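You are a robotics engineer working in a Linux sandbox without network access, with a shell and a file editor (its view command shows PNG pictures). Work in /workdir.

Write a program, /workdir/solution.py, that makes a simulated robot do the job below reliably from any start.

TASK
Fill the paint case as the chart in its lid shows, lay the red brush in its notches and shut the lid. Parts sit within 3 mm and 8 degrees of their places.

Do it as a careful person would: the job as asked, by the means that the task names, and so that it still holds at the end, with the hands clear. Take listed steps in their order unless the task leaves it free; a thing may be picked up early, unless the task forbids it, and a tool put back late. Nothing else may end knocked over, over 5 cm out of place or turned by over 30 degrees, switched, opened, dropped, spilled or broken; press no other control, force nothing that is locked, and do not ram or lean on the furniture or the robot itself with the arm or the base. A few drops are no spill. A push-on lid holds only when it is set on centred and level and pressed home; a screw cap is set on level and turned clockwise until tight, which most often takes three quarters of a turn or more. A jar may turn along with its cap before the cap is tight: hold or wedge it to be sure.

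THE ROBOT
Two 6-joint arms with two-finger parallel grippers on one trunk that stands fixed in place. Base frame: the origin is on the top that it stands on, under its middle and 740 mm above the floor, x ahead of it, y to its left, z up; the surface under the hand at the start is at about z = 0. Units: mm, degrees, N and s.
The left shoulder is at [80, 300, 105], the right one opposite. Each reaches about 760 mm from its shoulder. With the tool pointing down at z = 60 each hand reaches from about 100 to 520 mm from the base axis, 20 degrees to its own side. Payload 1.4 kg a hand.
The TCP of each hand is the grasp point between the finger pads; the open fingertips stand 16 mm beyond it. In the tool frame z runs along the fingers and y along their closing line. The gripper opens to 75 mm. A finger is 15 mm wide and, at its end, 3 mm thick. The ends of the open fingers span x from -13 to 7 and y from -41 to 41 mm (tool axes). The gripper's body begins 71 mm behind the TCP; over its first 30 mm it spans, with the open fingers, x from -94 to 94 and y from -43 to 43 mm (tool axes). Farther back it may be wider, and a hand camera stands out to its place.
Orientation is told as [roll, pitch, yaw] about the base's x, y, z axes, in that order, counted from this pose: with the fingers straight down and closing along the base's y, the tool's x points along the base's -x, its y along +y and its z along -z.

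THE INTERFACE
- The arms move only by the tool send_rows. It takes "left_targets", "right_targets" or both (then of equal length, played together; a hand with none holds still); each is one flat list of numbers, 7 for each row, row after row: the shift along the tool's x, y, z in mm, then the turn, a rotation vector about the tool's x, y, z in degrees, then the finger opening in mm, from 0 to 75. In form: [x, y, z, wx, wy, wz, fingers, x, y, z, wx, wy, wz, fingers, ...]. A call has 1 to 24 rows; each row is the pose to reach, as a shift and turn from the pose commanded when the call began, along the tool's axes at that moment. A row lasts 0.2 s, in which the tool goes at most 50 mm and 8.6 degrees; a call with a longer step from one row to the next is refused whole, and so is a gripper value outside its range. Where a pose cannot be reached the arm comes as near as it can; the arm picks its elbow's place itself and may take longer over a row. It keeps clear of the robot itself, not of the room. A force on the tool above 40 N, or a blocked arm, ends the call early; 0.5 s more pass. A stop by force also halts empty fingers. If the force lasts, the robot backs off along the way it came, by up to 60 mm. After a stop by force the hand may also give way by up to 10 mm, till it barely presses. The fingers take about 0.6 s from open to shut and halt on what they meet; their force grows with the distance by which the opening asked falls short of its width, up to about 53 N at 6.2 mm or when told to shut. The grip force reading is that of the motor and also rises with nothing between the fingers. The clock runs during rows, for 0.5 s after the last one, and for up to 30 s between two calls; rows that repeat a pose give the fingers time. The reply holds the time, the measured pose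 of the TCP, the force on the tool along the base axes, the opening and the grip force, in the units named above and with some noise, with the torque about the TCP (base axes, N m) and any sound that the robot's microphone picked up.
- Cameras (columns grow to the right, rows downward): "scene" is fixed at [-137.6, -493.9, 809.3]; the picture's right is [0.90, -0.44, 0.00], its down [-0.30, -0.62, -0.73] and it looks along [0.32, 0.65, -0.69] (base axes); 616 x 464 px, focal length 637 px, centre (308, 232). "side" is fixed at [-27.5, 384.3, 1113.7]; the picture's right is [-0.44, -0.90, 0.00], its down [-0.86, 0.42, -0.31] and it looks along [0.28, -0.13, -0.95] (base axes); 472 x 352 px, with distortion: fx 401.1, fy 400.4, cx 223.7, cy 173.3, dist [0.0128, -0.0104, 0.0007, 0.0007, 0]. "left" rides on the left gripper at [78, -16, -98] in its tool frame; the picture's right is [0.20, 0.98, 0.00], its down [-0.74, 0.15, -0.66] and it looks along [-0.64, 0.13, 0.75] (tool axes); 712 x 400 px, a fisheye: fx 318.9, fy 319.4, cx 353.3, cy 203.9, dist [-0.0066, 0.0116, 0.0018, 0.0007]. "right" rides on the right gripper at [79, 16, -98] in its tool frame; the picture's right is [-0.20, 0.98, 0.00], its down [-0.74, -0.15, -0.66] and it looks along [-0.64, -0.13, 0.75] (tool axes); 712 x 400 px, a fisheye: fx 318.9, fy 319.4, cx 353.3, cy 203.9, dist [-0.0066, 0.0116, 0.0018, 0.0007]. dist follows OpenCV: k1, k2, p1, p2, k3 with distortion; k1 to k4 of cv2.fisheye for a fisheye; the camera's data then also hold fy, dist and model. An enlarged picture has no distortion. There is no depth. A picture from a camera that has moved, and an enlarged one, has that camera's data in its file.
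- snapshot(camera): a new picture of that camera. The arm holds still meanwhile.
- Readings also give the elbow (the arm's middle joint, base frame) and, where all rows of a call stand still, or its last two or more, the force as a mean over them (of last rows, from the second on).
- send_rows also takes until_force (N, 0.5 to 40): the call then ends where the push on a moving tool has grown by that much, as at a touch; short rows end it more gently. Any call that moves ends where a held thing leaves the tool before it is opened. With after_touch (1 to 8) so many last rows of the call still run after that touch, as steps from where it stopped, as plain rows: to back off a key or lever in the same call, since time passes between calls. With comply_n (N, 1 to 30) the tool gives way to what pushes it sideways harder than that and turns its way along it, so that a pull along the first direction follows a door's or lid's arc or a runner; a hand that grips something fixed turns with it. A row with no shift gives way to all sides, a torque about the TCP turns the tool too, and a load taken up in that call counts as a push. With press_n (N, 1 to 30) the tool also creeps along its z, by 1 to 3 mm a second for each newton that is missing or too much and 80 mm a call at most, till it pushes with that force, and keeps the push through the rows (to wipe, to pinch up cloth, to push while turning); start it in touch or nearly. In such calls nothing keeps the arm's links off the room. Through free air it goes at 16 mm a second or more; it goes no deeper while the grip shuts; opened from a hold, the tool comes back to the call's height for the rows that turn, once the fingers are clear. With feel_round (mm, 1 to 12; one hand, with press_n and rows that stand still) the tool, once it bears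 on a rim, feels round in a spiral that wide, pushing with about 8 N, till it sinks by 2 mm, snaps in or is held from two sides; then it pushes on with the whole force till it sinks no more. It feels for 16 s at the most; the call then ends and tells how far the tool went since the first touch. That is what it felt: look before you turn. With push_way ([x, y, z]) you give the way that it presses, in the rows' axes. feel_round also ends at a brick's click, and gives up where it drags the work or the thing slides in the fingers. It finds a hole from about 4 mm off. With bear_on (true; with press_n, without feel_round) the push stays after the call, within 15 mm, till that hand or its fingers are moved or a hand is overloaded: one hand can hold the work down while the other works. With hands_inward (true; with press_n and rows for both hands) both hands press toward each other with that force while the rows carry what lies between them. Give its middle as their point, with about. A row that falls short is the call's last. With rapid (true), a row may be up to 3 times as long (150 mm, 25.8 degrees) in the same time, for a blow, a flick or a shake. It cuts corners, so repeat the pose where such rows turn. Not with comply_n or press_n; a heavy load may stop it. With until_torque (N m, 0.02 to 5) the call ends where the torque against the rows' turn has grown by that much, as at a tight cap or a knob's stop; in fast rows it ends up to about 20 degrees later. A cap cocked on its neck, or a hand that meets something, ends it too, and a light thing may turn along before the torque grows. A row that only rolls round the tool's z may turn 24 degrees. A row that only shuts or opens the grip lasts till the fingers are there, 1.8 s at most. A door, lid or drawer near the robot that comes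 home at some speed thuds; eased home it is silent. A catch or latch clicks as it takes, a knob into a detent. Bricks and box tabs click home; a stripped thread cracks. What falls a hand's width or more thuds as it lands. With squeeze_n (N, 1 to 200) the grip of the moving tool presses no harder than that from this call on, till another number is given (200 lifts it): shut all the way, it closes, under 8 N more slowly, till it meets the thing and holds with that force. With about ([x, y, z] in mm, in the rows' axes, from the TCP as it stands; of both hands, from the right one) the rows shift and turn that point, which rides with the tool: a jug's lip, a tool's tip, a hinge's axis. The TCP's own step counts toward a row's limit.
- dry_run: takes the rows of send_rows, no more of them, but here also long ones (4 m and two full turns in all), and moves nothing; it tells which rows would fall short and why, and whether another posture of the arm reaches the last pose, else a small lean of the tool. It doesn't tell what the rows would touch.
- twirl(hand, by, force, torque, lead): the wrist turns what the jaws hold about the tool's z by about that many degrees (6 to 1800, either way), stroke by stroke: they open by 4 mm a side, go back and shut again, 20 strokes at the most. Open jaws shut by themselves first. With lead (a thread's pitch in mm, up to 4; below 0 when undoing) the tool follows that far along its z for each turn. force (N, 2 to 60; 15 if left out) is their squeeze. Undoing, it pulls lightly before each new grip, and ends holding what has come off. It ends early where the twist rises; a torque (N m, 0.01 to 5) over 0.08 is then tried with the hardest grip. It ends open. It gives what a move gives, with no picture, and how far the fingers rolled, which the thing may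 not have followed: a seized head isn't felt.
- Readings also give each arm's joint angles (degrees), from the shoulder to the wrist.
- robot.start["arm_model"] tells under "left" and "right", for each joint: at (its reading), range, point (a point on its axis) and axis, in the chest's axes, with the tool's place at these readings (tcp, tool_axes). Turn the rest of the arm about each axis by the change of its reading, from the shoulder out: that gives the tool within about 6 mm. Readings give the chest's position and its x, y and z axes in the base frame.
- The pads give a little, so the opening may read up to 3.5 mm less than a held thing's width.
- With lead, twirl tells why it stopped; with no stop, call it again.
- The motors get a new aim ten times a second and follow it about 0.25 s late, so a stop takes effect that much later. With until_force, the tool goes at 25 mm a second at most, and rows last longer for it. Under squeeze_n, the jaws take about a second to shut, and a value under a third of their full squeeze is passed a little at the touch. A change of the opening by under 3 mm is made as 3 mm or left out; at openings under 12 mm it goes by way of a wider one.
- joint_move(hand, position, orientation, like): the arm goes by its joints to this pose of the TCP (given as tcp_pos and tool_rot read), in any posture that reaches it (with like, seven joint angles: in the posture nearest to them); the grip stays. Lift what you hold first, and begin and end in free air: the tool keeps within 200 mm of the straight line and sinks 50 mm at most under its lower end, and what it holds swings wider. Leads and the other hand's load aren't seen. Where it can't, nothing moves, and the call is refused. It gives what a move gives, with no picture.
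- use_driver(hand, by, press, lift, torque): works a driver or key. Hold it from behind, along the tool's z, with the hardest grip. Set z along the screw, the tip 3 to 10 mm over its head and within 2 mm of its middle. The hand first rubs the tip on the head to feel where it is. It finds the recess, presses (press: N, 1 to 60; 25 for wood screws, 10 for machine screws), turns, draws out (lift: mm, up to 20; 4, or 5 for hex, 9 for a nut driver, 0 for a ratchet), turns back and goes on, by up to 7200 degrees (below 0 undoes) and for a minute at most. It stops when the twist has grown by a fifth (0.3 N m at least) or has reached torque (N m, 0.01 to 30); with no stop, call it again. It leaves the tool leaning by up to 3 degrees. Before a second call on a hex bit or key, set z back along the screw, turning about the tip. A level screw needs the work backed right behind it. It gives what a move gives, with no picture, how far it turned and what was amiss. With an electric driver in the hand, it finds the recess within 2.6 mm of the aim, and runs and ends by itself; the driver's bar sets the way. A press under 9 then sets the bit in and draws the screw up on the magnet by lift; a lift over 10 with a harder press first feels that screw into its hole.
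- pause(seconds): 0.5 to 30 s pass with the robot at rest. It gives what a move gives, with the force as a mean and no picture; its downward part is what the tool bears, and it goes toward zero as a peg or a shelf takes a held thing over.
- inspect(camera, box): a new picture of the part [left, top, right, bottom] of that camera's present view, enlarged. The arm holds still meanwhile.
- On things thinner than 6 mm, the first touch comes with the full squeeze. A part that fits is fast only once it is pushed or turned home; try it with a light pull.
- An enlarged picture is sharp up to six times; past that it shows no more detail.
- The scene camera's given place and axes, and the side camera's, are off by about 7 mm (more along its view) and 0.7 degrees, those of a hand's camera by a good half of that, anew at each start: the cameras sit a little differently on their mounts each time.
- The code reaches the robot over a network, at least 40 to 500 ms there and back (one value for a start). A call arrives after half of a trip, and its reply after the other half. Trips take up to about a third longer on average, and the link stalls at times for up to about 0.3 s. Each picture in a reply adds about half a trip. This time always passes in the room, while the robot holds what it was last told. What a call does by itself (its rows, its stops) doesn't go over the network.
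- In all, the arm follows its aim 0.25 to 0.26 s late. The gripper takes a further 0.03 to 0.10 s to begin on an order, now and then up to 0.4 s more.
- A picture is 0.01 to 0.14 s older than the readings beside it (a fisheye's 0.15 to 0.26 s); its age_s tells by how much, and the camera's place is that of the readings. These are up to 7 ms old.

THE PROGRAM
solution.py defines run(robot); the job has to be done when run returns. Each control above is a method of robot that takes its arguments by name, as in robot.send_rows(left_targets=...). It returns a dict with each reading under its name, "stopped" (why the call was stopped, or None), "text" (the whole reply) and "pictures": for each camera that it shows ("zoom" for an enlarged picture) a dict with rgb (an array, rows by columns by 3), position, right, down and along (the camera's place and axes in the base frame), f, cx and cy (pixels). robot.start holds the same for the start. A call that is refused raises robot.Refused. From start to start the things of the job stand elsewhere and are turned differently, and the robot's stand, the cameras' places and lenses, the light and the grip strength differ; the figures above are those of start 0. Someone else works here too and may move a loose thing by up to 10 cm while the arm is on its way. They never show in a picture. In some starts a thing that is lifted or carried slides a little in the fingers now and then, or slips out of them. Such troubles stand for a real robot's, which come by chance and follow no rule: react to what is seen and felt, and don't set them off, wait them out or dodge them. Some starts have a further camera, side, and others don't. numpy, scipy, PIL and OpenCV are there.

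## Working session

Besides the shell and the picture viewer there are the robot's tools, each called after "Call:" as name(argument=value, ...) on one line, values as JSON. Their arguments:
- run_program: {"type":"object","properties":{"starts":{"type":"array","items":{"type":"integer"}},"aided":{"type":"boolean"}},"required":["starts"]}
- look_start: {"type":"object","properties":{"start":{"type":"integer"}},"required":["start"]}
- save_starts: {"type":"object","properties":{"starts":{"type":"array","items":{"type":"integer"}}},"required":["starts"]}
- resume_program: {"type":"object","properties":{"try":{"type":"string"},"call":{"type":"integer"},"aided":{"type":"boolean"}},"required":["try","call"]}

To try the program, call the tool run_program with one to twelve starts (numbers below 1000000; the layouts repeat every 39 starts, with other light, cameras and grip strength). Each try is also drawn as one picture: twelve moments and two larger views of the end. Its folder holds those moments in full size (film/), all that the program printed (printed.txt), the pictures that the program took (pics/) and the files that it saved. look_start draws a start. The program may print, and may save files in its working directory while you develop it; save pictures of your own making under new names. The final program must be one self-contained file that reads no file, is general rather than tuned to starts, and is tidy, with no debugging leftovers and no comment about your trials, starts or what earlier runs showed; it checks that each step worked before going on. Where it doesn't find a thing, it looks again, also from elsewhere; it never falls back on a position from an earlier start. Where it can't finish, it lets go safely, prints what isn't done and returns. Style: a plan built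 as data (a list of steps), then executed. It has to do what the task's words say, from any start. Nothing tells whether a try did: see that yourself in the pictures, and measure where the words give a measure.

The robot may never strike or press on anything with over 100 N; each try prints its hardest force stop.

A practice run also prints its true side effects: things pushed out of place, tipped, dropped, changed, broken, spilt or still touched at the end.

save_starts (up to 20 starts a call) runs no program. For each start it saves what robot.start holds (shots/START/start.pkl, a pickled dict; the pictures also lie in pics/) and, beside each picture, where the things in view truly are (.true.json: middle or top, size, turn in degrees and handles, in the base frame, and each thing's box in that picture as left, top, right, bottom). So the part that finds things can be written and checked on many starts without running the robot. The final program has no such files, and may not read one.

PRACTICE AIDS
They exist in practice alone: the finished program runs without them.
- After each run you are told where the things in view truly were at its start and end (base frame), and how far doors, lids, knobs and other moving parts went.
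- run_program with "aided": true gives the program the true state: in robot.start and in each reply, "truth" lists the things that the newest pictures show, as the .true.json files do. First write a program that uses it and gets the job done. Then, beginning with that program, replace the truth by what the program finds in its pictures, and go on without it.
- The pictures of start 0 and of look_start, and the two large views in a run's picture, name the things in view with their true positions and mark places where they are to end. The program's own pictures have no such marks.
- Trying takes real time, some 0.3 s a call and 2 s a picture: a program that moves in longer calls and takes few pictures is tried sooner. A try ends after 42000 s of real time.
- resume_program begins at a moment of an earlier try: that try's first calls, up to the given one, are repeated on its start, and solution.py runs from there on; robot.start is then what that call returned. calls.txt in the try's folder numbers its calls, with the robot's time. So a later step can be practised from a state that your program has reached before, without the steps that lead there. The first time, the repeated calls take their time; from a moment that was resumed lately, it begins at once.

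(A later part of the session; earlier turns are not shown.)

```bash
cd /workdir; cat src/70_survey.py src/60_job.py
```

```text
# ---------------------------------------------------------------------------
# The steps of the job
# ---------------------------------------------------------------------------

def note_first_pictures(rig):
    for picture in rig.fixed.values():
        rig.scene.take_in(rig.hide_robot(picture))
    for arm in rig.arms.values():
        rig.scene.take_in(rig.hide_robot(arm.adopt(rig.robot.start["pictures"][arm.side]), arm), arm)


def raise_hands(rig):
    """Lift both hands above the height of any open lid."""
    for arm in rig.arms.values():
        space = Space(arm, [], OPEN)
        bearing, radius, _, heading = space.coordinates(arm.aim)[:4]
        arm.move(space.tools([(bearing, radius, 205, heading, -20, 0), (bearing, 220, 205, 0, -25, 0)]), OPEN, pace=3)
    rig.scan_fixed()


def find_the_case(rig):
    rig.search(lambda: rig.scene.case is not None, 5)


def read_the_chart(rig):
    scene = rig.scene
    for _ in range(4):
        unread = [k for k, readings in enumerate(scene.swatches) if not readings]
        if unread:
            lid = lid_frame(scene.case, LID_OPEN)
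            tray = apply(scene.case, grid(np.linspace(-100, 100, 4), (-40, 40), (TRAY_Z + 1,)))
            places = np.vstack([apply(lid, SWATCHES[unread] * (1, 1, 0) + (0, 0, LID_INNER - 1)), tray])
            normals = np.vstack([np.tile(-lid[:3, 2], (len(unread), 1)), np.tile((0, 0, 1), (len(tray), 1))])
            rig.view(places, np.r_[np.full(len(unread), 8 / len(unread)), np.ones(len(tray))], normals)


def sight_the_case(rig):
    """Once both hands have seen the case, they agree on where things are."""
    tray = apply(rig.scene.case, grid(np.linspace(-110, 110, 6), (-60, 0, 60), (TRAY_Z + 1,)))
    for side in [*SIDE] * 2:
        if side not in rig.reckoning.sighted:
            rig.view(tray, np.ones(len(tray)), least=4, sides=[side])


def find_the_parts(rig):
    rig.search(rig.scene.complete, 10)


def look_round(rig, centres, views):
    """Look at what counts as an obstacle near these places only because it has not been seen."""
    table, places = rig.scene.table, Table.CELLS[::4, ::4]
    nearness = ramp(norm(places[:, :, None] - np.array(centres) * (1, 1, 0)).min(-1), 300, 120)
    for _ in range(views):
        weights = nearness * (table.distance(places) < 0) * ramp(table.unseen[::4, ::4], 0.2, 0.8)
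        if weights.sum() < 10 or not rig.view(places[weights > 0], weights[weights > 0], least=8):
            break


def round_the_lid(scene):
    return list(apply(scene.case, grid((-120, 0, 120), (-60, 150), (0,))))


def find_the_room(rig):
    look_round(rig, round_the_lid(rig.scene) + [part.pose[:3, 3] for part in rig.scene.lying()], 5)


def beside_lid(scene, pose):
    return near_lid(scene, pose) and not scene.in_case(pose)


def is_trapped(rig, part):
    """Whether a part lies near the lid, where no hand can get at it."""
    return (part.pose is not None and beside_lid(rig.scene, part.pose)
            and best_grip(rig, part) < 0 and best_grip(rig, part, makeshift=True) < 2)


def clear_behind_lid(rig, trapped=None):
    """One hand holds the lid forward while the other looks behind it and fetches out what lies there."""
    scene = rig.scene
    behind = apply(scene.case, grid(np.linspace(-110, 110, 8), (112, 135, 160), (8,)))
    trapped = trapped or [pan for pan in scene.assignment().values() if is_trapped(rig, pan)]
    if scene.complete() and not trapped:
        return
    spot = behind[np.argmax(scene.table.at(scene.table.unseen, behind) - 0.002 * norm(behind - behind.mean(0)))]
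    fork = best_hold(rig, trapped or [Pan(flat(*spot[:2], yaw_of(scene.case)), 0.0)])
    if fork is None:
        look_round(rig, round_the_lid(scene), 3)
        raise Awkward("the lid cannot be held aside")
    helper = rig.arms[other(fork.arm.side)]
    try:
        take_lid(rig, fork)
        for n in range(4):
            if not scene.complete():
                rig.view(behind, np.ones(len(behind)), rot(2, 137 * n) @ rot(1, 8 * n) @ (0, 0, 1), near=260, square=0.9)
        for part in trapped + [pan for pan in scene.pans if pan not in trapped and under_lid(scene.case, pan.pose)]:
            if part in scene.lying() and (move := move_aside(rig, part)):
                put_aside(rig, part, move)
    finally:
        with suppress(Setback):
            steady(rig, helper)
            rig.park(helper)
        leave_lid_open(rig, fork)
    if any(is_trapped(rig, part) for part in trapped):
        raise Awkward("something is still out of reach behind the lid")


def under_lid(case, pose):
    x, y, _ = apply(inv(case), pose[:3, 3])
    return abs(x) < CASE_HALF[0] + 10 and 0 < y - HINGE[1] < 110


def check_on(rig, part):
    """Look round and at a part that seems out of reach. A standing pan that neither view shows is forgotten."""
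    scene = rig.scene
    last_seen = {pan: pan.seen for pan in scene.pans if pan.stands}
    for steps in (np.linspace(-120, 120, 7), np.linspace(-20, 20, 7)):
        places = part.pose[:3, 3] + grid(steps, steps, (0,))
        rig.view(places, 0.1 + scene.table.at(scene.table.unseen, places))
    scene.pans = [pan for pan in scene.pans if pan is not part or pan.seen != last_seen.get(pan)]


def fetch(rig, wanted, goals):
    """Get the part that wanted() names into a hand that can bring it to a goal (in the case's frame)."""
    scene = rig.scene
    for arm in rig.arms.values():
        if arm.load and arm.load.part is wanted() and arm.load.setbacks < 2:
            return arm
        if arm.load:
            set_down(rig, arm)
    rig.look_where_it_fell()
    for stray in [pan for pan in scene.pans if pan is not wanted() and scene.in_case(pan.pose)]:
        if move := move_aside(rig, stray):
            put_aside(rig, stray, move)
    if wanted() is None:
        rig.look_again(wanted)
    if wanted() is None:
        clear_behind_lid(rig)
    for n in range(5):
        if wanted() and best_grip(rig, wanted()) < 4:
            look_round(rig, [wanted().pose[:3, 3]], 2)
        if wanted() and n == 0 and is_trapped(rig, wanted()):
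            with suppress(Awkward):
                clear_behind_lid(rig, [wanted()])
        part = wanted()
        if part is None:
            break
        direct = None if part.tumbled else best_move(rig, part, scene.case @ goals)
        rating = direct.rating if direct else -np.inf
        aside = move_aside(rig, part, scene.case @ goals, rating + 6) if rating < (10 if n < 2 else 0) else None
        if aside:
            put_aside(rig, part, aside)
        elif direct:
            pick(rig, part, direct, lambda: wanted() is part)
            return direct.arm
        elif n > 0 and beside_lid(scene, part.pose):
            clear_behind_lid(rig, [part])
        else:
            check_on(rig, part)
    raise Setback("it is not found, or no hand can take it")


def second_look(rig, part, goal, confirm):
    """Look from above at a part that is at its goal but was not seen to be right there."""
    goal = rig.scene.case @ goal
    off = shift(z=1000) if part is None or part.pose is None else inv(goal) @ part.pose
    if norm(off[:3, 3]) < 15 and tilt_of(off) < 25 and abs(wrap(yaw_of(off), 180)) < 8:
        points = apply(goal, part.BALLS[:, :3])
        with suppress(Setback):
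            if arm := rig.view(points, np.ones(len(points)), near=165, square=0.9):
                confirm(rig, arm)


def fill_well(rig, well):
    scene = rig.scene
    pan = scene.assignment().get(well, scene.missed if isinstance(scene.missed, Pan) else None)
    second_look(rig, pan, SEATS[well], partial(confirm_seat, pan=pan, well=well))
    if well not in scene.filled:
        seat_pan(rig, fetch(rig, lambda: scene.assignment().get(well), well_goals(well)), well)


def lay_the_brush(rig):
    second_look(rig, rig.scene.brush, BRUSH_GOALS[0], confirm_brush)
    if not rig.scene.brush_laid:
        lay_in_notches(rig, fetch(rig, lambda: rig.scene.brush, BRUSH_GOALS))


def ease_lid_down(rig):
    """Turn the lid as far down as a hand can follow it, and slip the fingers off."""
    scene = rig.scene
    fork = next((fork for end in (LET_DOWN, 15.0, 35.0, 60.0) for fork in ways_to_fork(rig, end)), None)
    if fork is None:
        look_round(rig, round_the_lid(scene), 3)
        raise Setback("no hand can turn the lid")
    arm = fork.arm
    try:
        take_lid(rig, fork)
    except Setback:
        if scene.lid > 20:
            leave_lid_open(rig, fork)
            raise
    arm.at_lid, scene.lid = None, 0.0
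    away = fork.drawn_back(scene.case, fork.end, 30)
    arm.move([away, raised(rig, arm, away, OPEN, (40.0, 20.0, 0.0))], OPEN, pace=0.8)


def shut_the_lid(rig):
    scene = rig.scene
    if scene.lid > 0:
        ease_lid_down(rig)
    top = apply(scene.case, loop(*CASE_HALF, HINGE[2] + LID_OUTER + 1, 30))
    rig.view(top, np.ones(len(top)))


def withdraw(rig):
    for arm in rig.arms.values():
        if arm.load:
            set_down(rig, arm)
        rig.park(arm)


def steady(rig, arm):
    """After a setback: note whether the hand still holds its part, lift it clear and look round."""
    if arm.load and arm.width < arm.load.width - 4:
        rig.scene.lose(arm.load.part, arm.tool @ arm.load.held)
        arm.load = None
    if arm.tool[2, 3] < 60:
        arm.move(raised(rig, arm, arm.tool, arm.width, (70 - arm.tool[2, 3], 25.0, 12.0)),
                 None if arm.load else max(arm.opening, arm.width + 4))
        rig.glance(arm)


# ---------------------------------------------------------------------------
# The plan
# ---------------------------------------------------------------------------

@dataclass
class Step:
    """do(rig) is tried till done(scene) holds. A step without done only prepares others, and may be given up."""
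    name: str
    do: object
    done: object = None
    tries: int = 3


PLAN = [
    Step("note what the first pictures show", note_first_pictures),
    Step("raise the hands", raise_hands),
    Step("find the case", find_the_case, lambda scene: scene.case is not None),
    Step("let both hands sight the case", sight_the_case),
    Step("read the chart", read_the_chart, lambda scene: all(scene.swatches)),
    Step("find the pans and the brush", find_the_parts),
    Step("see how much room there is", find_the_room),
    Step("fetch out pans from behind the lid", clear_behind_lid),
    *(Step(f"fill well {k % 6 + 1} of the {('back', 'front')[k // 6]} row", partial(fill_well, well=k),
           lambda scene, k=k: k in scene.filled, tries=7) for k in range(len(WELLS))),
    Step("lay the brush in its notches", lay_the_brush, lambda scene: scene.brush_laid, tries=7),
    Step("shut the lid", shut_the_lid, lambda scene: scene.seen_shut, tries=5),
]


def attempt(rig, step):
    """Try a step once. Gives what went wrong, or None; the hands are then clear of the work again."""
    try:
        return step.do(rig)
    except Exception as setback:
        print(f"{step.name}: {setback}")
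        isinstance(setback, Setback) or dbg('!!CRASH', __import__('traceback').format_exc())  #D
        for arm in rig.arms.values():
            if arm.load:
                arm.load.setbacks += 1 + isinstance(setback, Awkward)
            if arm.tool[2, 3] < 90 and (arm.load and arm.load.setbacks > 1 or not isinstance(setback, Moved)):
                arm.spoilt.append(arm.tool)
            with suppress(Exception):
                steady(rig, arm)
        with suppress(Exception):
            rig.look_where_it_fell()
        return setback


def execute(rig, plan):
    """Always work at the first step that is not done, be it one that has come undone. Gives those left."""
    tries, through = {step.name: step.tries for step in plan}, set()
    while left := [step for step in plan if not (step.done(rig.scene) if step.done else step.name in through)]:
        step = left[0]
        if tries[step.name] <= 0:
            break
        setback = attempt(rig, step)
        tries[step.name] -= 0.4 if isinstance(setback, Moved) else 1
        if setback is None or tries[step.name] <= 0:
            through.add(step.name)
    return left


def run(robot):
    rig = Rig(robot)
    left = [step.name for step in execute(rig, PLAN) if step.done]
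    print("Not done: " + "; ".join(left) if left else "The case is filled, the brush laid in and the lid shut.")
    execute(rig, [Step("draw the hands back", withdraw)])


# ---------------------------------------------------------------------------
# Getting about and looking round
# ---------------------------------------------------------------------------

def other(side):
    return "right" if side == "left" else "left"


def shifted(before, after, period=360):
    return norm(before[:2, 3] - after[:2, 3]) > 16 or abs(wrap(yaw_of(before) - yaw_of(after), period)) > 9


class Rig:
    """The two arms and the cameras in the scene."""

    def __init__(self, robot):
        self.robot, self.rng = robot, np.random.default_rng(0)
        self.reckoning = Reckoning()
        self.arms = {side: Arm(robot, side, self.reckoning) for side in SIDE}
        self.scene = Scene([arm.shadow() for arm in self.arms.values()] + [block(HERE, (-50, -50, 0), (50, 50, 1))])
        self.fixed = {name: Picture(data) for name, data in robot.start["pictures"].items() if name not in SIDE}

    def space(self, arm, opening, without=None, other_at=None, loaded=True):
        """The room for an arm; other_at is a tool frame at which to imagine the other arm."""
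        mate = self.arms[other(arm.side)]
        return Space(arm, self.scene.obstacles(without), opening, arm.load_balls() if loaded else None,
                     mate.balls(other_at))

    def travel(self, arm, goal, opening=None, wary=False):
        """Go to a tool frame by a clear way. If wary, stop short of it to see that the case has stayed put."""
        opening = arm.opening if opening is None else opening
        way = self.space(arm, arm.width if arm.load else max(opening, arm.opening)).way(arm.aim, goal, self.rng)
        if way is None:
            arm.spoilt.append(goal)
            raise Blocked(f"no clear way for the {arm.side} arm")
        pace = 2.0 if arm.load else 3.5
        far = np.flatnonzero(norm(way[:, :3, 3] - goal[:3, 3]) > 90)
        if wary and len(far) > 3:
            arm.move(way[:far[-1] + 1], opening, pace)
            case, way = self.scene.case, way[far[-1] + 1:]
            self.glance(arm)
            if shifted(case, self.scene.case):
                raise Moved("the case")
        arm.move(way, opening, pace)

    def berth(self, arm):
        """A place near its own base where an arm is out of the way."""
        space = Space(arm, self.scene.obstacles(), OPEN)
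        out = SIDE[arm.side]
        tools = space.tools([(bearing * out, radius, z, 0, pitch, 0) for bearing in (30, 10, -10, -30)
                             for radius in (190, 240) for z, pitch in ((130, -10), (205, -25))])
        return tools[np.argmax(np.minimum(space.gaps(tools), 20) - 0.1 * np.arange(len(tools)))]

    def go_to_berth(self, arm):
        berth = self.berth(arm)
        if norm(arm.aim[:3, 3] - berth[:3, 3]) > 10 or norm(to_vector(inv(arm.aim) @ berth)[3:]) > 5:
            self.travel(arm, berth)

    def park(self, arm):
        """Take an arm to its berth; if the other one is in the way, that goes to its own first."""
        mate = self.arms[other(arm.side)]
        try:
            self.go_to_berth(arm)
        except Blocked:
            if mate.at_lid is not None:
                raise
            self.go_to_berth(mate)
            self.go_to_berth(arm)

    def hide_robot(self, picture, looking=None):
        for arm in self.arms.values():
            centres, radii = arm.balls()
            count = sum(map(len, LINK_BALLS[:2])) if arm is looking else len(radii)
            picture.hide_balls(centres[:count], np.maximum(radii[:count], 9))
        for post in POSTS:
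            centres = line(post.a, post.b, 20)
            picture.hide_balls(centres, np.full(len(centres), post.radius))
        return picture

    def glance(self, arm):
        """Take in a wide picture from a hand's camera."""
        picture = self.hide_robot(arm.glance(), arm)
        if arm.load:
            arm.hide_load(picture, 6.0)
        return picture, self.scene.take_in(picture, arm)

    def zoom_fixed(self, name, middle, reach):
        """Take in a fixed camera's enlarged picture of a square on the table, if that is in its view."""
        lens = self.fixed[name]
        pixels = lens.pixels(middle + grid((-reach, reach), (-reach, reach), (0, 30)))
        low, high = np.clip(pixels.min(0), 0, lens.size), np.clip(pixels.max(0), 0, lens.size)
        if (high - low).min() > 25 and np.abs(pixels).max() < 5000:
            zoom = self.robot.inspect(camera=name, box=np.r_[low, high].astype(int).tolist())["pictures"]["zoom"]
            self.scene.take_in(self.hide_robot(Picture(zoom, lens.gain)))

    def scan_fixed(self):
        """Go over the table with the fixed cameras wherever something may still be hiding."""
        for name, lens in self.fixed.items():
            picture = self.hide_robot(Picture(self.robot.snapshot(camera=name)["pictures"][name], lens.gain))
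            self.scene.take_in(picture)
            tiles = list(grid((20, 290, 540), (-420, -140, 140, 420), (0,)))
            while tiles and not self.scene.complete():
                places, weights = self.scene.hiding_places()
                weights = weights * picture.shows(picture.pixels(places)) * (self.scene.table.at(
                    self.scene.table.to_edge, places) > 0) * in_sight(places, picture.pose[:3, 3], self.scene.lid_blocks())
                gains = [weights @ (np.abs(places - tile)[:, :2].max(1) < 150) for tile in tiles]
                if max(gains) < 1.0:
                    break
                self.zoom_fixed(name, tiles.pop(int(np.argmax(gains))), 175)

    def view(self, places, weights, normal=(0, 0, 1), least=0.5, sides=tuple(SIDE), near=330, square=0.6):
        """Move a hand to where its camera sees most of the places, and take that in. Gives the arm, or None.

        A place counts in full from within `near`, if the line of sight's cosines to its normal and to the camera's axis
        are about as high as `square`.
        """
        if len(places) > 350:
            chosen = self.rng.choice(len(places), 350, p=weights / weights.sum())
            places, weights = places[chosen], np.full(350, weights.sum() / 350)
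        offers = []
        for arm in (self.arms[side] for side in sides if not self.arms[side].load and self.arms[side].at_lid is None):
            space = self.space(arm, OPEN)
            options = self.rng.uniform((-130, 130, 70, -118, -60, -40), (130, 620, 330, 118, 15, 40), (4000, 6))
            options = options[space.room(space.tools(options)) > 8]
            cameras = space.tools(options) @ arm.mount
            way = cameras[:, None, :3, 3] - places
            worth = (arm.lens.shows(arm.lens.project(apply(inv(cameras), places)), 30) * ramp(norm(way), 2 * near, near)
                     * ramp((unit(way) * normal).sum(-1), square - 0.4, square)
                     * ramp(-(unit(way) * cameras[:, None, :3, 2]).sum(-1), square - 0.5, square - 0.1)
                     * in_sight(places, cameras[:, None, :3, 3], self.scene.lid_blocks()[:1])) @ weights
            rating = worth / (1 + space.length(options, space.coordinates(arm.aim)) / 2500)
            best = np.argsort(-rating)[:200]
            best = best[(space.gaps(space.tools(options[best])) > 18) & (worth[best] > least)]
            offers += [(rating[k], arm, space, space.tools(options[k])) for k in best[:3]]
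        for _, arm, space, tool in sorted(offers, key=lambda offer: -offer[0]):
            way = space.way(arm.aim, tool, self.rng)
            if way is not None:
                arm.move(way, OPEN, pace=3.5)
                self.glance(arm)
                return arm
        return None

    def look_where_it_fell(self):
        """Look closely, from one side after another, round the place where a part was lost."""
        scene = self.scene
        for n in range(7):
            if scene.fallen is None or scene.complete():
                break
            middle, steps = scene.fallen.pose[:3, 3] * (1, 1, 0), np.linspace(-1, 1, 5) * (50 + 15 * n)
            normal = rot(2, 137 * n) @ rot(1, 22) @ (0, 0, 1)
            arm = self.view(middle + grid(steps, steps, (15,)), np.ones(25), normal, near=230, square=0.95)
            for half_width in (130, 200) if arm else ():
                if isinstance(scene.fallen, Pan):
                    picture = self.hide_robot(arm.look(middle, half_width), arm)
                    scene.track_fallen_pan(picture, max(0.78 - 0.06 * n, 0.52))
        scene.missed, scene.fallen = scene.fallen or scene.missed, None

    def look_again(self, found):
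        """Search afresh for something that is not where it was."""
        scene = self.scene
        scene.table.unseen = np.maximum(scene.table.unseen, 0.15)
        self.scan_fixed()
        self.search(found, 8)
        if not found():
            scene.fallen, scene.missed = scene.missed, None
            self.look_where_it_fell()

    def search(self, found, views):
        for _ in range(views):
            if found() or not self.view(*self.scene.hiding_places()):
                break
```

```bash
cd /workdir; cat src/50_arm.py src/55_scene.py
```

```text
# ---------------------------------------------------------------------------
# Driving one arm
# ---------------------------------------------------------------------------

class Setback(Exception):
    """A step did not go as planned; it may be tried again after a fresh look."""


class Moved(Setback):
    """Something is not where it was, and the plan for it has to be made anew."""

    def __init__(self, what):
        super().__init__(f"{what} was not where it had been")


class Blocked(Setback):
    """No clear way was found."""


class Awkward(Setback):
    """A part is held in a way that does not serve, and has to be put down and taken anew."""


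RIGHT_MOUNT = from_vector([78.5, 16.2, -97.8, -29.5, -36.28, 96.85])
MOUNT = {"right": RIGHT_MOUNT, "left": np.diag([1, -1, 1, 1.0]) @ RIGHT_MOUNT @ np.diag([-1, 1, 1, 1.0])}
OPEN = 75.0


def finger_hulls(opening):
    """Convex pieces of the gripper, in the tool frame."""
    hulls = [np.array([(x, s * (opening / 2 + y), z) for z, front, back, thick in pair
                       for x in (front, back) for y in (0, thick)])
             for s in (1, -1) for pair in zip(FINGER, FINGER[1:])]
    return hulls + [grid((-96, 15), (-62, 62), (-56, -75))]


def offset_by(side, tools, offsets):
    return links_of(side, joints_of(side, tools) + offsets)[3]


class Reckoning:
    """A Kalman filter for both arms' joint offsets and for the case's x, y and yaw, which tie the two together."""

    SLOTS = {"left": slice(0, 6), "right": slice(6, 12)}
    SPREAD = np.r_[np.tile((2.0, 1.3, 1.3, 2.3, 2.0, 2.0), 2), 0, 0, 0]
    DRIFT, UNKNOWN = np.r_[np.zeros(12), 0.7, 0.7, 0.2], np.r_[np.zeros(12), 300, 300, 60]
    NOISE = np.array([1.8, 1.8, 0.7, 0.25, 0.25, 0.3])

    def __init__(self):
        self.state, self.covariance = np.zeros(15), np.diag(self.SPREAD ** 2 + self.UNKNOWN ** 2)
        self.sighted = set()

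    @property
    def case(self):
        return flat(*self.state[12:])

    def learn(self, side, read, in_tool, fit_covariance, is_case):
        """Take in a thing that lies flat on the table, as a hand at the reading saw it."""
        slot, rows = self.SLOTS[side], slice(0, 6) if is_case else slice(2, 5)
        seen = offset_by(side, read, self.state[slot]) @ in_tool

        def faults(state):
            meant = frame(rot(2, state[..., 14]), state[..., 12:] * (1, 1, 0)) if is_case else level(seen)
            return to_vector(inv(meant) @ offset_by(side, read, state[..., slot]) @ in_tool)[..., rows]

        def update(state, covariance, limit):
            fault = faults(state)
            slopes = (faults(state + 0.1 * np.eye(15)) - fault).T / 0.1
            spread = slopes @ covariance @ slopes.T + (9 * fit_covariance + np.diag(self.NOISE ** 2))[rows, rows]
            if fault @ np.linalg.solve(spread, fault) > limit:
                return False
            gain = covariance @ slopes.T @ np.linalg.inv(spread)
            self.state, self.covariance = state - gain @ fault, covariance - gain @ slopes @ covariance
            return True

        wander = self.DRIFT.copy()
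        wander[slot] = 0.05 * self.SPREAD[slot]
        covariance = self.covariance + np.diag(wander ** 2)
        if not is_case:
            update(self.state, covariance, 60)
        elif not (self.sighted and update(self.state, covariance, 30)):
            # The case has been moved, perhaps a while ago, so what it has taught is doubted again.
            self.sighted.clear()
            update(np.r_[self.state[:12], seen[:2, 3], yaw_of(seen)],
                   covariance + np.diag((0.3 * self.SPREAD) ** 2 + self.UNKNOWN ** 2), 60)
        self.sighted |= {side} if is_case else set()


class Arm:
    """Poses given to and taken from an arm are true ones: the readings, corrected by learned joint offsets."""

    def __init__(self, robot, side, reckoning):
        self.robot, self.side, self.reckoning = robot, side, reckoning
        self.gain, self.mount, self.mount_known = np.ones(3, np.float32), MOUNT[side], False
        self.take_readings(robot.start)
        self.sent, self.opening = self.read, min(self.width, OPEN)
        self.load, self.at_lid, self.spoilt = None, None, []
        self.lens = self.adopt(robot.start["pictures"][side])

    def take_readings(self, reply):
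        roll, pitch, yaw = reply[self.side + "_tool_rot"]
        self.read = frame(rot(2, yaw) @ rot(1, pitch) @ rot(0, roll) @ TOOL_DOWN, reply[self.side + "_tcp_pos"])
        self.width = reply[self.side + "_width"]

    @property
    def offsets(self):
        return self.reckoning.state[Reckoning.SLOTS[self.side]]

    @property
    def tool(self):
        return offset_by(self.side, self.read, self.offsets)

    @property
    def aim(self):
        return offset_by(self.side, self.sent, self.offsets)

    def shadow(self):
        """The strip of table under the arm."""
        base = arm_base(self.side)
        x, y = self.tool[:2, 3] - base[:2]
        return block(flat(*base[:2], np.degrees(np.arctan2(y, x))), (-90, -70, 0), (np.hypot(x, y), 70, 1))

    def hide_load(self, picture, pad):
        picture.hide(apply(inv(self.mount), self.load.part.block(self.load.held, pad).corners()), 1)

    def load_balls(self):
        return None if self.load is None else self.load.balls()

    def balls(self, tool=None):
        return arm_balls(self.side, joints_of(self.side, self.tool if tool is None else tool), self.width,
                         self.load_balls())

    def move(self, tools=None, opening=None, pace=1.0, rest=1, **options):
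        """Pass through the tool frames; pace 1 is 10 mm or 2 degrees a row. opening may be given for each frame."""
        opening = np.clip(self.opening if opening is None else opening, 0, OPEN)
        rows, openings = [self.sent], np.atleast_1d(opening)
        if tools is not None:
            corners = np.concatenate([[self.sent], offset_by(self.side, np.reshape(tools, (-1, 4, 4)), -self.offsets)])
            legs = to_vector(inv(corners[:-1]) @ corners[1:])
            times = np.r_[0, np.cumsum(np.maximum(norm(legs[:, :3]) / 10, norm(legs[:, 3:]) / 2) / pace + 1e-6)]
            places = np.interp(np.linspace(0, times[-1], int(times[-1]) + 2)[1:], times, np.arange(len(times)))
            leg = np.minimum(places.astype(int), len(legs) - 1)
            rows = list(corners[leg] @ from_vector(legs[leg] * (places - leg)[:, None]))
            openings = np.interp(places, np.arange(1, len(times)), np.broadcast_to(opening, len(legs)))
        self.play(rows + rows[-1:] * rest, np.r_[openings, [openings[-1]] * rest], **options)

    def play(self, rows, openings, **options):
        """Send poses, in the arm's own reckoning, one to a row."""
        for first in range(0, len(rows), 24):
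            part, self.opening = np.array(rows[first:first + 24]), openings[first:first + 24][-1]
            targets = np.column_stack([to_vector(inv(self.sent) @ part), openings[first:first + 24]])
            reply = self.robot.send_rows(**{self.side + "_targets": targets.ravel().tolist()}, **options)
            self.take_readings(reply)
            lag = to_vector(inv(self.read) @ part[-1])
            astray = norm(lag[:3]) > 25 or norm(lag[3:]) > 8
            self.sent = self.read if reply["stopped"] or astray else part[-1]
            if reply["stopped"] or astray:
                raise Setback(reply["stopped"] or f"the {self.side} arm fell short of its aim")
            if self.load and self.width < self.load.width - 4:
                raise Setback(f"the {self.load.part.NAME} left the {self.side} hand")

    def settle(self, tool, way=(0, 0, -6.0)):
        """Arrive along the way with every joint turning, so that play and friction are taken up alike each time."""
        end = joints_of(self.side, tool)
        lead = joints_of(self.side, shift(*np.negative(way)) @ tool) - end
        lead = np.where(np.abs(lead) < 0.02, 1, np.sign(lead)) * np.maximum(np.abs(lead), (0.8, 0.6, 0.6, 1.1, 1.1, 1.1))
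        start = links_of(self.side, end + lead)[3]
        count = int(max(norm(start[:3, 3] - self.aim[:3, 3]) / 15, norm(to_vector(inv(self.aim) @ start)[3:]) / 4)) + 1
        tools = [*between(self.aim, start, np.arange(1, count + 1) / count),
                 *links_of(self.side, end + np.outer((1, 0.65, 0.3, 0, 0), lead))[3]]
        self.play(list(offset_by(self.side, np.array(tools), -self.offsets)), np.full(len(tools), self.opening))

    def follow(self, tools, openings, stride):
        """Go along tool frames, so many at a time, making up for how far the arm has sagged or trailed so far."""
        for first in range(0, len(tools), stride):
            lag = np.clip(self.aim[:3, 3] - self.tool[:3, 3], -12, 12)
            self.move(shift(*lag) @ np.array(tools[first:first + stride]), openings[first:first + stride], pace=0.7)

    def lower(self, point, height, up):
        """Sink, by the readings, till a point in the tool's frame is down at a height along up, or is held up."""
        left, sag = np.inf, (self.aim - self.tool)[:3, 3] @ up
        for _ in range(3):
            before, left = left, apply(self.tool, point) @ up - height
            if left < 0.7 or before > 5 and before - left < 0.4 * min(before, 8.0):
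                break
            self.move(shift(*-min(left, 8.0) * up) @ self.aim, pace=0.3)
        pressed = sag - (self.aim - self.tool)[:3, 3] @ up
        if pressed > 7:
            self.move(shift(*(pressed - 4) * up) @ self.aim, pace=0.3)

    def look(self, at=None, half_width=200):
        """An enlarged picture from the hand's camera round a point, with the fingers marked as hidden."""
        self.lens.pose = self.tool @ self.mount
        middle = self.lens.centre if at is None else self.lens.pixels(np.array([at]))[0]
        half = np.minimum(half_width, self.lens.size / 2)
        middle = np.clip(middle, half, self.lens.size - half)
        box = np.round(np.r_[middle - half, middle + half]).astype(int).tolist()
        return self.adopt(self.robot.inspect(camera=self.side, box=box)["pictures"]["zoom"])

    def glance(self):
        return self.adopt(self.robot.snapshot(camera=self.side)["pictures"][self.side])

    def adopt(self, data):
        picture = Picture(data, self.gain)
        self.gain = picture.gain
        if not self.mount_known:
            self.find_mount(picture)
        self.place(picture)
        for hull in finger_hulls(self.width):
            picture.hide(apply(inv(self.mount), hull), picture.focal[0] * (0.002 if self.mount_known else 0.04))
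        return picture

    def place(self, picture):
        """Give a picture the camera's present pose, and how far that may be off."""
        picture.pose, slot = self.tool @ self.mount, Reckoning.SLOTS[self.side]
        nudged = offset_by(self.side, self.read, self.offsets + 0.1 * np.eye(6)) @ self.mount
        slopes = to_vector(inv(picture.pose) @ nudged).T / 0.1
        spread = np.sqrt(np.diag(slopes @ self.reckoning.covariance[slot, slot] @ slopes.T))
        picture.slack, picture.skew = 0.6 * norm(spread[:3]), np.radians(0.8 + 0.35 * norm(spread[3:]))

    def find_mount(self, picture):
        """Find where the camera really sits on the hand from how it sees the open fingers."""
        if self.width < 55:
            return
        picture.pose = MOUNT[self.side]
        reaches = np.array((14, 9, 6, 4, 3, 2, 2)) * max(1, picture.focal[0] / 450)
        fits = [fit_edges(picture, shift(*picture.pose[:3, :3] @ seed), lambda eye: finger_edges(self.width), reaches,
                          (4, 4, 4, 0.4, 0.4, 0.4), HERE) for seed in grid((-3, 3), (0,), (-5, 5))]
        best = max(fits, key=lambda fit: fit.found)
        if best.share > 0.78 and best.shown > 60:
            self.mount, self.mount_known = inv(best.pose) @ picture.pose, True

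    def learn(self, picture, fit, is_case):
        """Refine the joint offsets from a thing that lies flat on the table; moves picture and fit along."""
        in_tool = inv(self.tool) @ fit.pose
        self.reckoning.learn(self.side, self.read, in_tool, fit.covariance, is_case)
        self.place(picture)
        fit.pose = self.tool @ in_tool


# ---------------------------------------------------------------------------
# What is known of the things
# ---------------------------------------------------------------------------

UNLIKE, BOUNCE = 6.5, 220.0


class Scene:
    """The things on the table, kept up to date from each wide picture."""

    def __init__(self, trodden):
        self.table, self.trodden = Table(), trodden
        self.case, self.case_doubt, self.lid, self.seen_shut = None, np.inf, LID_OPEN, False
        self.swatches, self.way_round_known = [[] for _ in WELLS], 0.0
        self.pans, self.filled, self.fallen, self.missed = [], {}, None, None
        self.brush, self.rest, self.brush_height, self.brush_laid = None, None, REST_Z, False

    def lid_blocks(self):
        return [] if self.case is None else lid_blocks(self.case, self.lid)

    def lying(self):
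        """The loose parts that no hand holds."""
        return [part for part in self.pans + [self.brush] if part and part.pose is not None]

    def in_case(self, pose):
        return self.case is not None and (np.abs(apply(inv(self.case), pose[:3, 3])[:2]) < CASE_HALF).all()

    def low_blocks(self, without=None):
        boxes = [part.block(part.pose) for part in self.lying() if part is not without]
        if self.case is not None:
            boxes += case_blocks(self.case) + notch_blocks(self.case)
            boxes += [pan_block(self.case @ SEATS[k]) for k in self.filled]
        return boxes + ([] if self.rest is None else rest_blocks(self.rest))

    def obstacles(self, without=None):
        """Till it is known where and which way round the case is, its lid may stand anywhere."""
        lid = self.lid_blocks() if self.way_round_known > 0.1 else [block(HERE, (170, -900, 0), (900, 900, 175))]
        return self.low_blocks(without) + lid + [self.table]

    def complete(self):
        return self.brush and len(self.assignment()) + len(self.filled) == len(WELLS)

    def take_in(self, picture, arm=None):
        """Bring everything up to date from a wide picture. Gives the case's fit in it, or None."""
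        case = self.track_case(picture, arm)
        self.track_pans(picture, arm)
        self.track_brush(picture)
        self.table.add(picture, self.lid_blocks())
        self.update_table()
        return case

    def update_table(self):
        lid = [] if self.case is None else lid_blocks(self.case, LID_OPEN)[:1]
        self.table.update(self.low_blocks() + lid + self.trodden + FOOT_PLATES)

    def track_case(self, picture, arm):
        """Find the case in a picture, near where it was if that is known. Gives the fit or None."""
        if self.case is None:
            self.table.add(picture, [])
            places = Table.CELLS[::2, ::2][cv2.erode(np.uint8(~self.table.bare), disc(11))[::2, ::2] > 0]
            places = places[picture.shows(picture.pixels(places)) & (picture.sharpness(places) > 0.42)]
            places = places[(norm(places - (350, 0, 0)) < 420) & (places[:, 0] > 130)]
            guesses = level_frames(places, range(0, 360, 6))
            fit = find_case(picture, guesses, FINE_STAGES, self.filled, self.lid) if len(places) else None
        elif self.lid == 0:
            fit = find_shut_case(picture, self.case)
            self.seen_shut |= fit is not None
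            if fit is None and find_case(picture, self.case[None], NEAR_STAGES, self.filled, LID_OPEN):
                self.lid = LID_OPEN
            return fit
        else:
            fit = self.refind_case(picture)
        if fit is None:
            return None
        if self.way_round_known < 0.5:
            fit = self.right_way_round(picture, fit)
        if arm:
            arm.learn(picture, fit, is_case=True)
        doubt = picture.doubt(fit.pose[:3, 3])
        trust, slack = (8, 1.5 * doubt) if arm else (0, 25 + doubt)
        if self.case is None or doubt < self.case_doubt + trust or norm(fit.pose[:2, 3] - self.case[:2, 3]) > slack:
            self.place_case(arm.reckoning.case if arm else fit.pose, doubt)
        for k, readings in enumerate(self.swatches if self.lid == LID_OPEN else []):
            colour = swatch_colour(picture, fit.pose, k)
            if colour is not None:
                readings.append((picture.sharpness(fit.pose[:3, 3]), colour))
        return fit

    def right_way_round(self, picture, fit):
        """The wells look alike from both sides. Of a fit and its turned twin, give the one that all pictures favour."""
        twin = find_case(picture, (fit.pose @ CASE_TWIN)[None], NEAR_STAGES, self.filled, self.lid)
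        own, rival = fit.merit, max(twin.merit if twin else 0, 0.6 * fit.merit)
        self.way_round_known += (own - rival) / max(own + rival, 500)
        if self.way_round_known >= 0:
            return fit
        self.swatches, self.way_round_known, self.case_doubt = [[] for _ in WELLS], -self.way_round_known, np.inf
        return twin

    def place_case(self, pose, doubt):
        """Parts that lie in the case go along with it; no pan can stand on the table there."""
        case = level(pose)
        for part in self.lying():
            if self.in_case(part.pose):
                part.pose = case @ inv(self.case) @ part.pose
        self.case, self.case_doubt = case, doubt
        self.pans = [pan for pan in self.pans if not (pan.stands and self.in_case(pan.pose))]

    def take_up(self, part):
        part.pose = None
        self.brush_height = BRUSH_RADIUS if part is self.brush else self.brush_height

    def seat(self, pan, well):
        self.pans = [loose for loose in self.pans if loose is not pan]
        self.filled[well], self.missed = pan, None if self.missed is pan else self.missed

    def unseat(self, well, pose):
        """Count a well's pan as loose again; pose is in the case's frame."""
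        self.pans.append(self.filled.pop(well))
        self.pans[-1].pose, self.pans[-1].doubt = self.case @ pose, 15.0

    def lose(self, part, pose):
        """Count a part as fallen near this pose, so that it is looked for."""
        self.pans = [pan for pan in self.pans if pan is not part]
        self.brush = None if part is self.brush else self.brush
        self.fallen, part.pose = part, pose
        self.table.unseen[norm(Table.CELLS[..., :2] - pose[:2, 3]) < 90] = 1.0

    def near_fall(self, point):
        return isinstance(self.fallen, Pan) and norm(point[:2] - self.fallen.pose[:2, 3]) < BOUNCE

    def track_fallen_pan(self, picture, least):
        """Take the fallen pan back if the picture shows it with so high a rating."""
        known = [pan.pose for pan in self.pans if pan.pose is not None] + list(self.case @ SEATS[list(self.filled)])
        middles = apply(np.reshape(known, (-1, 4, 4)), [PAN_MIDDLE]).reshape(-1, 3)
        eye, pan = picture.pose[:3, 3], self.fallen

        def support(point):
            if self.near_fall(point) and in_sight(point, eye, self.lid_blocks()):
                return TRAY_Z if self.in_case(shift(*point)) else 0.0
            return None

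        for rating, fit in find_fallen_pans(picture, support, pan.colour):
            pose = self.brought_to_rest(fit.pose, eye)
            dbg('fallen? %.2f' % rating, short(fit.pose), short(pose)) if rating > least - 0.1 else None  #D
            if rating > least and pose is not None and (norm(middles - apply(pose, PAN_MIDDLE)) > 13).all() and (
                    not self.is_a_well(pose)):
                self.fallen, pan.pose, pan.doubt = None, pose, 15.0
                self.pans.append(pan)
                return

    def is_a_well(self, pose):
        """An empty well looks much like a pan that lies upside down."""
        off = inv(self.case @ SEATS) @ pose
        return (stance_of(pose) == UPSIDE_DOWN and abs(wrap(yaw_of(off[0]), 180)) < 6
                and norm(off[:, :2, 3]).min() < 12)

    def brought_to_rest(self, pose, eye):
        """A pan's frame, moved along the line of sight to where it lies on something; None if that is far off."""
        poses = frame(p=np.arange(-14, 23)[:, None] * unit(pose[:3, 3] - eye)) @ pose
        points = apply(poses, grid(*np.linspace(-0.4, 0.4, 5) * PAN[:, None]) + PAN_MIDDLE)
        boxes = case_blocks(self.case) + notch_blocks(self.case) + ([] if self.rest is None else rest_blocks(self.rest))
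        boxes += [pan_block(self.case @ SEATS[k]) for k in self.filled]
        sunk = np.min([points[..., 2]] + [box.distance(points) for box in boxes], (0, 2)) < 1.5
        pose = poses[sunk.argmax()]
        if sunk[0] or not sunk.any():
            return None
        lying = Pan.on_table(pose)
        clear = min(box.distance(apply(lying, Pan.BALLS[:, :3])).min() for box in boxes) > 2
        return lying if clear else pose

    def refind_case(self, picture):
        tray = apply(self.case, grid(np.linspace(-110, 110, 7), (-60, -14, 42), (TRAY_Z,)))
        if (picture.shows(picture.pixels(tray)) & in_sight(tray, picture.pose[:3, 3], self.lid_blocks())).sum() < 4:
            return None
        near = find_case(picture, self.case[None], NEAR_STAGES, self.filled, self.lid)
        if near and near.share > 0.78:
            return near
        far = find_case(picture, self.case @ moves(120, 7, 30, 5), FINE_STAGES, self.filled, self.lid)
        return best_fit((near, far))

    def track_pans(self, picture, arm):
        """Merge the pans in a picture with the known ones; forget those in whose place it shows bare table."""
        places = Table.CELLS[40:-20, 30:-30].reshape(-1, 3)
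        taken = [] if self.case is None else [block(self.case, (*np.negative(CASE_HALF), 0), (*CASE_HALF, 1), 8)]
        for box in taken + [pan_block(pan.pose, 14) for pan in self.pans if pan.pose is not None and not pan.stands]:
            places = places[box.distance(places) > 0]
        sightings, now = [], max((pan.seen for pan in self.pans), default=0) + 1
        for fit in find_pans(picture, places):
            colour, doubt = pan_colour(picture, fit.pose), picture.doubt(fit.pose[:3, 3])
            if colour is not None and doubt < 45:
                sightings.append(Pan(level(fit.pose), doubt, [(picture.sharpness(fit.pose[:3, 3]), colour)], now))
        lying = [pan for pan in self.pans if pan.stands]
        costs = np.array([[norm(new.pose[:2, 3] - old.pose[:2, 3]) / (12 + new.doubt + old.doubt)
                           + colour_gap(new.colour, old.colour) / 5 for old in lying] for new in sightings])
        costs = np.minimum(costs.reshape(len(sightings), len(lying)), 1.4)
        pairs = [(sightings[i], lying[j]) for i, j in zip(*linear_sum_assignment(costs)) if costs[i, j] < 1.4]
        for new, old in pairs:
            old.readings, old.seen = old.readings + new.readings, now
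            if new.doubt < old.doubt + 3 or norm(new.pose[:2, 3] - old.pose[:2, 3]) > 5 + new.doubt + old.doubt:
                old.pose, old.doubt = new.pose, new.doubt
        met = [pan for pair in pairs for pan in pair]
        self.pans = [pan for pan in self.pans if pan in met or pan not in lying or not self.gone(picture, pan)]
        self.pans += [pan for pan in sightings if pan not in met and not self.near_fall(pan.pose[:3, 3])]

    @staticmethod
    def gone(picture, part):
        """Whether the picture shows bare table all over where a part should be."""
        place = part.pose[:3, 3] * (1, 1, 0)
        reach = 1 + picture.doubt(place) / 2
        pixels = picture.pixels(place + grid((-reach, 0, reach), (-reach, 0, reach), (8,)))
        return (picture.sharpness(place) > 0.6 and picture.shows(pixels, 12).all()
                and picture.sample(pixels, picture.kinds[GREEN]).mean() > 0.85)

    def track_brush(self, picture):
        """The brush is taken to lie on its rest till a hand has had it."""
        known = self.brush
        if self.brush_laid or known and known.pose is None:
            return
        fit = find_brush(picture, self.brush_height)
        if fit is None or not self.in_case(fit.pose) and green_beside(picture, fit.pose) < 0.15:
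            self.brush = None if known and self.gone(picture, known) else known
            return
        pose = picture.at_height(fit.pose, LAID_Z if self.in_case(fit.pose) else self.brush_height)
        doubt = picture.doubt(pose[:3, 3])
        whole = picture.shows(picture.pixels(apply(pose, [(x, 0, 0) for x in (-BRUSH_HALF, *FERRULE)]))).all()
        if known is None or norm(pose[:2, 3] - known.pose[:2, 3]) > (15 + 2 * doubt if whole else 70) or (
                whole and doubt < known.doubt + 3):
            self.brush, self.fallen = known or Brush(pose, doubt), None if isinstance(self.fallen, Brush) else self.fallen
            self.brush.pose, self.brush.doubt = pose, doubt
            self.rest = level(pose) if pose[2, 3] == REST_Z else self.rest

    def assignment(self):
        """For each empty well whose colour has been found, the pan; of two alike, the one seen last."""
        wells = [k for k, readings in enumerate(self.swatches) if readings]
        if not wells or not self.pans:
            return {}
        chart = np.array([best_colour(self.swatches[k], 1.0) for k in wells])
        gaps = np.array([pan.unlike(chart) for pan in self.pans])
        fitting = (gaps < np.minimum(gaps.min(1, keepdims=True) + 2, UNLIKE)) & [k not in self.filled for k in wells]
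        ages = np.array([[np.mean([pan.seen < mate.seen for mate in self.pans])] for pan in self.pans])
        pairs = zip(*linear_sum_assignment(np.where(fitting, gaps ** 2 + 12 * ages, UNLIKE ** 2 + 12)))
        return {wells[j]: self.pans[i] for i, j in pairs if fitting[i, j]}

    def hiding_places(self):
        """Points on the table where something may still lie unseen, each with how likely that is."""
        weight = self.table.unseen * ~self.table.under(self.low_blocks() + FOOT_PLATES, 10)
        weight = cv2.erode(weight, disc(2))[::4, ::4]
        places = Table.CELLS[::4, ::4] + (0, 0, 8)
        middle = (330, 0, 0) if self.case is None else self.case[:3, 3]
        weight = weight * ramp(norm(places - middle), 620, 380)
        weight *= ramp(np.minimum(*(norm(places - arm_base(side)) for side in SIDE)), 760, 640)
        weight *= np.where(self.table.at(self.table.to_edge, places) > 0, 1.0, 0.15)
        return places[weight > 0.01], weight[weight > 0.01]
```

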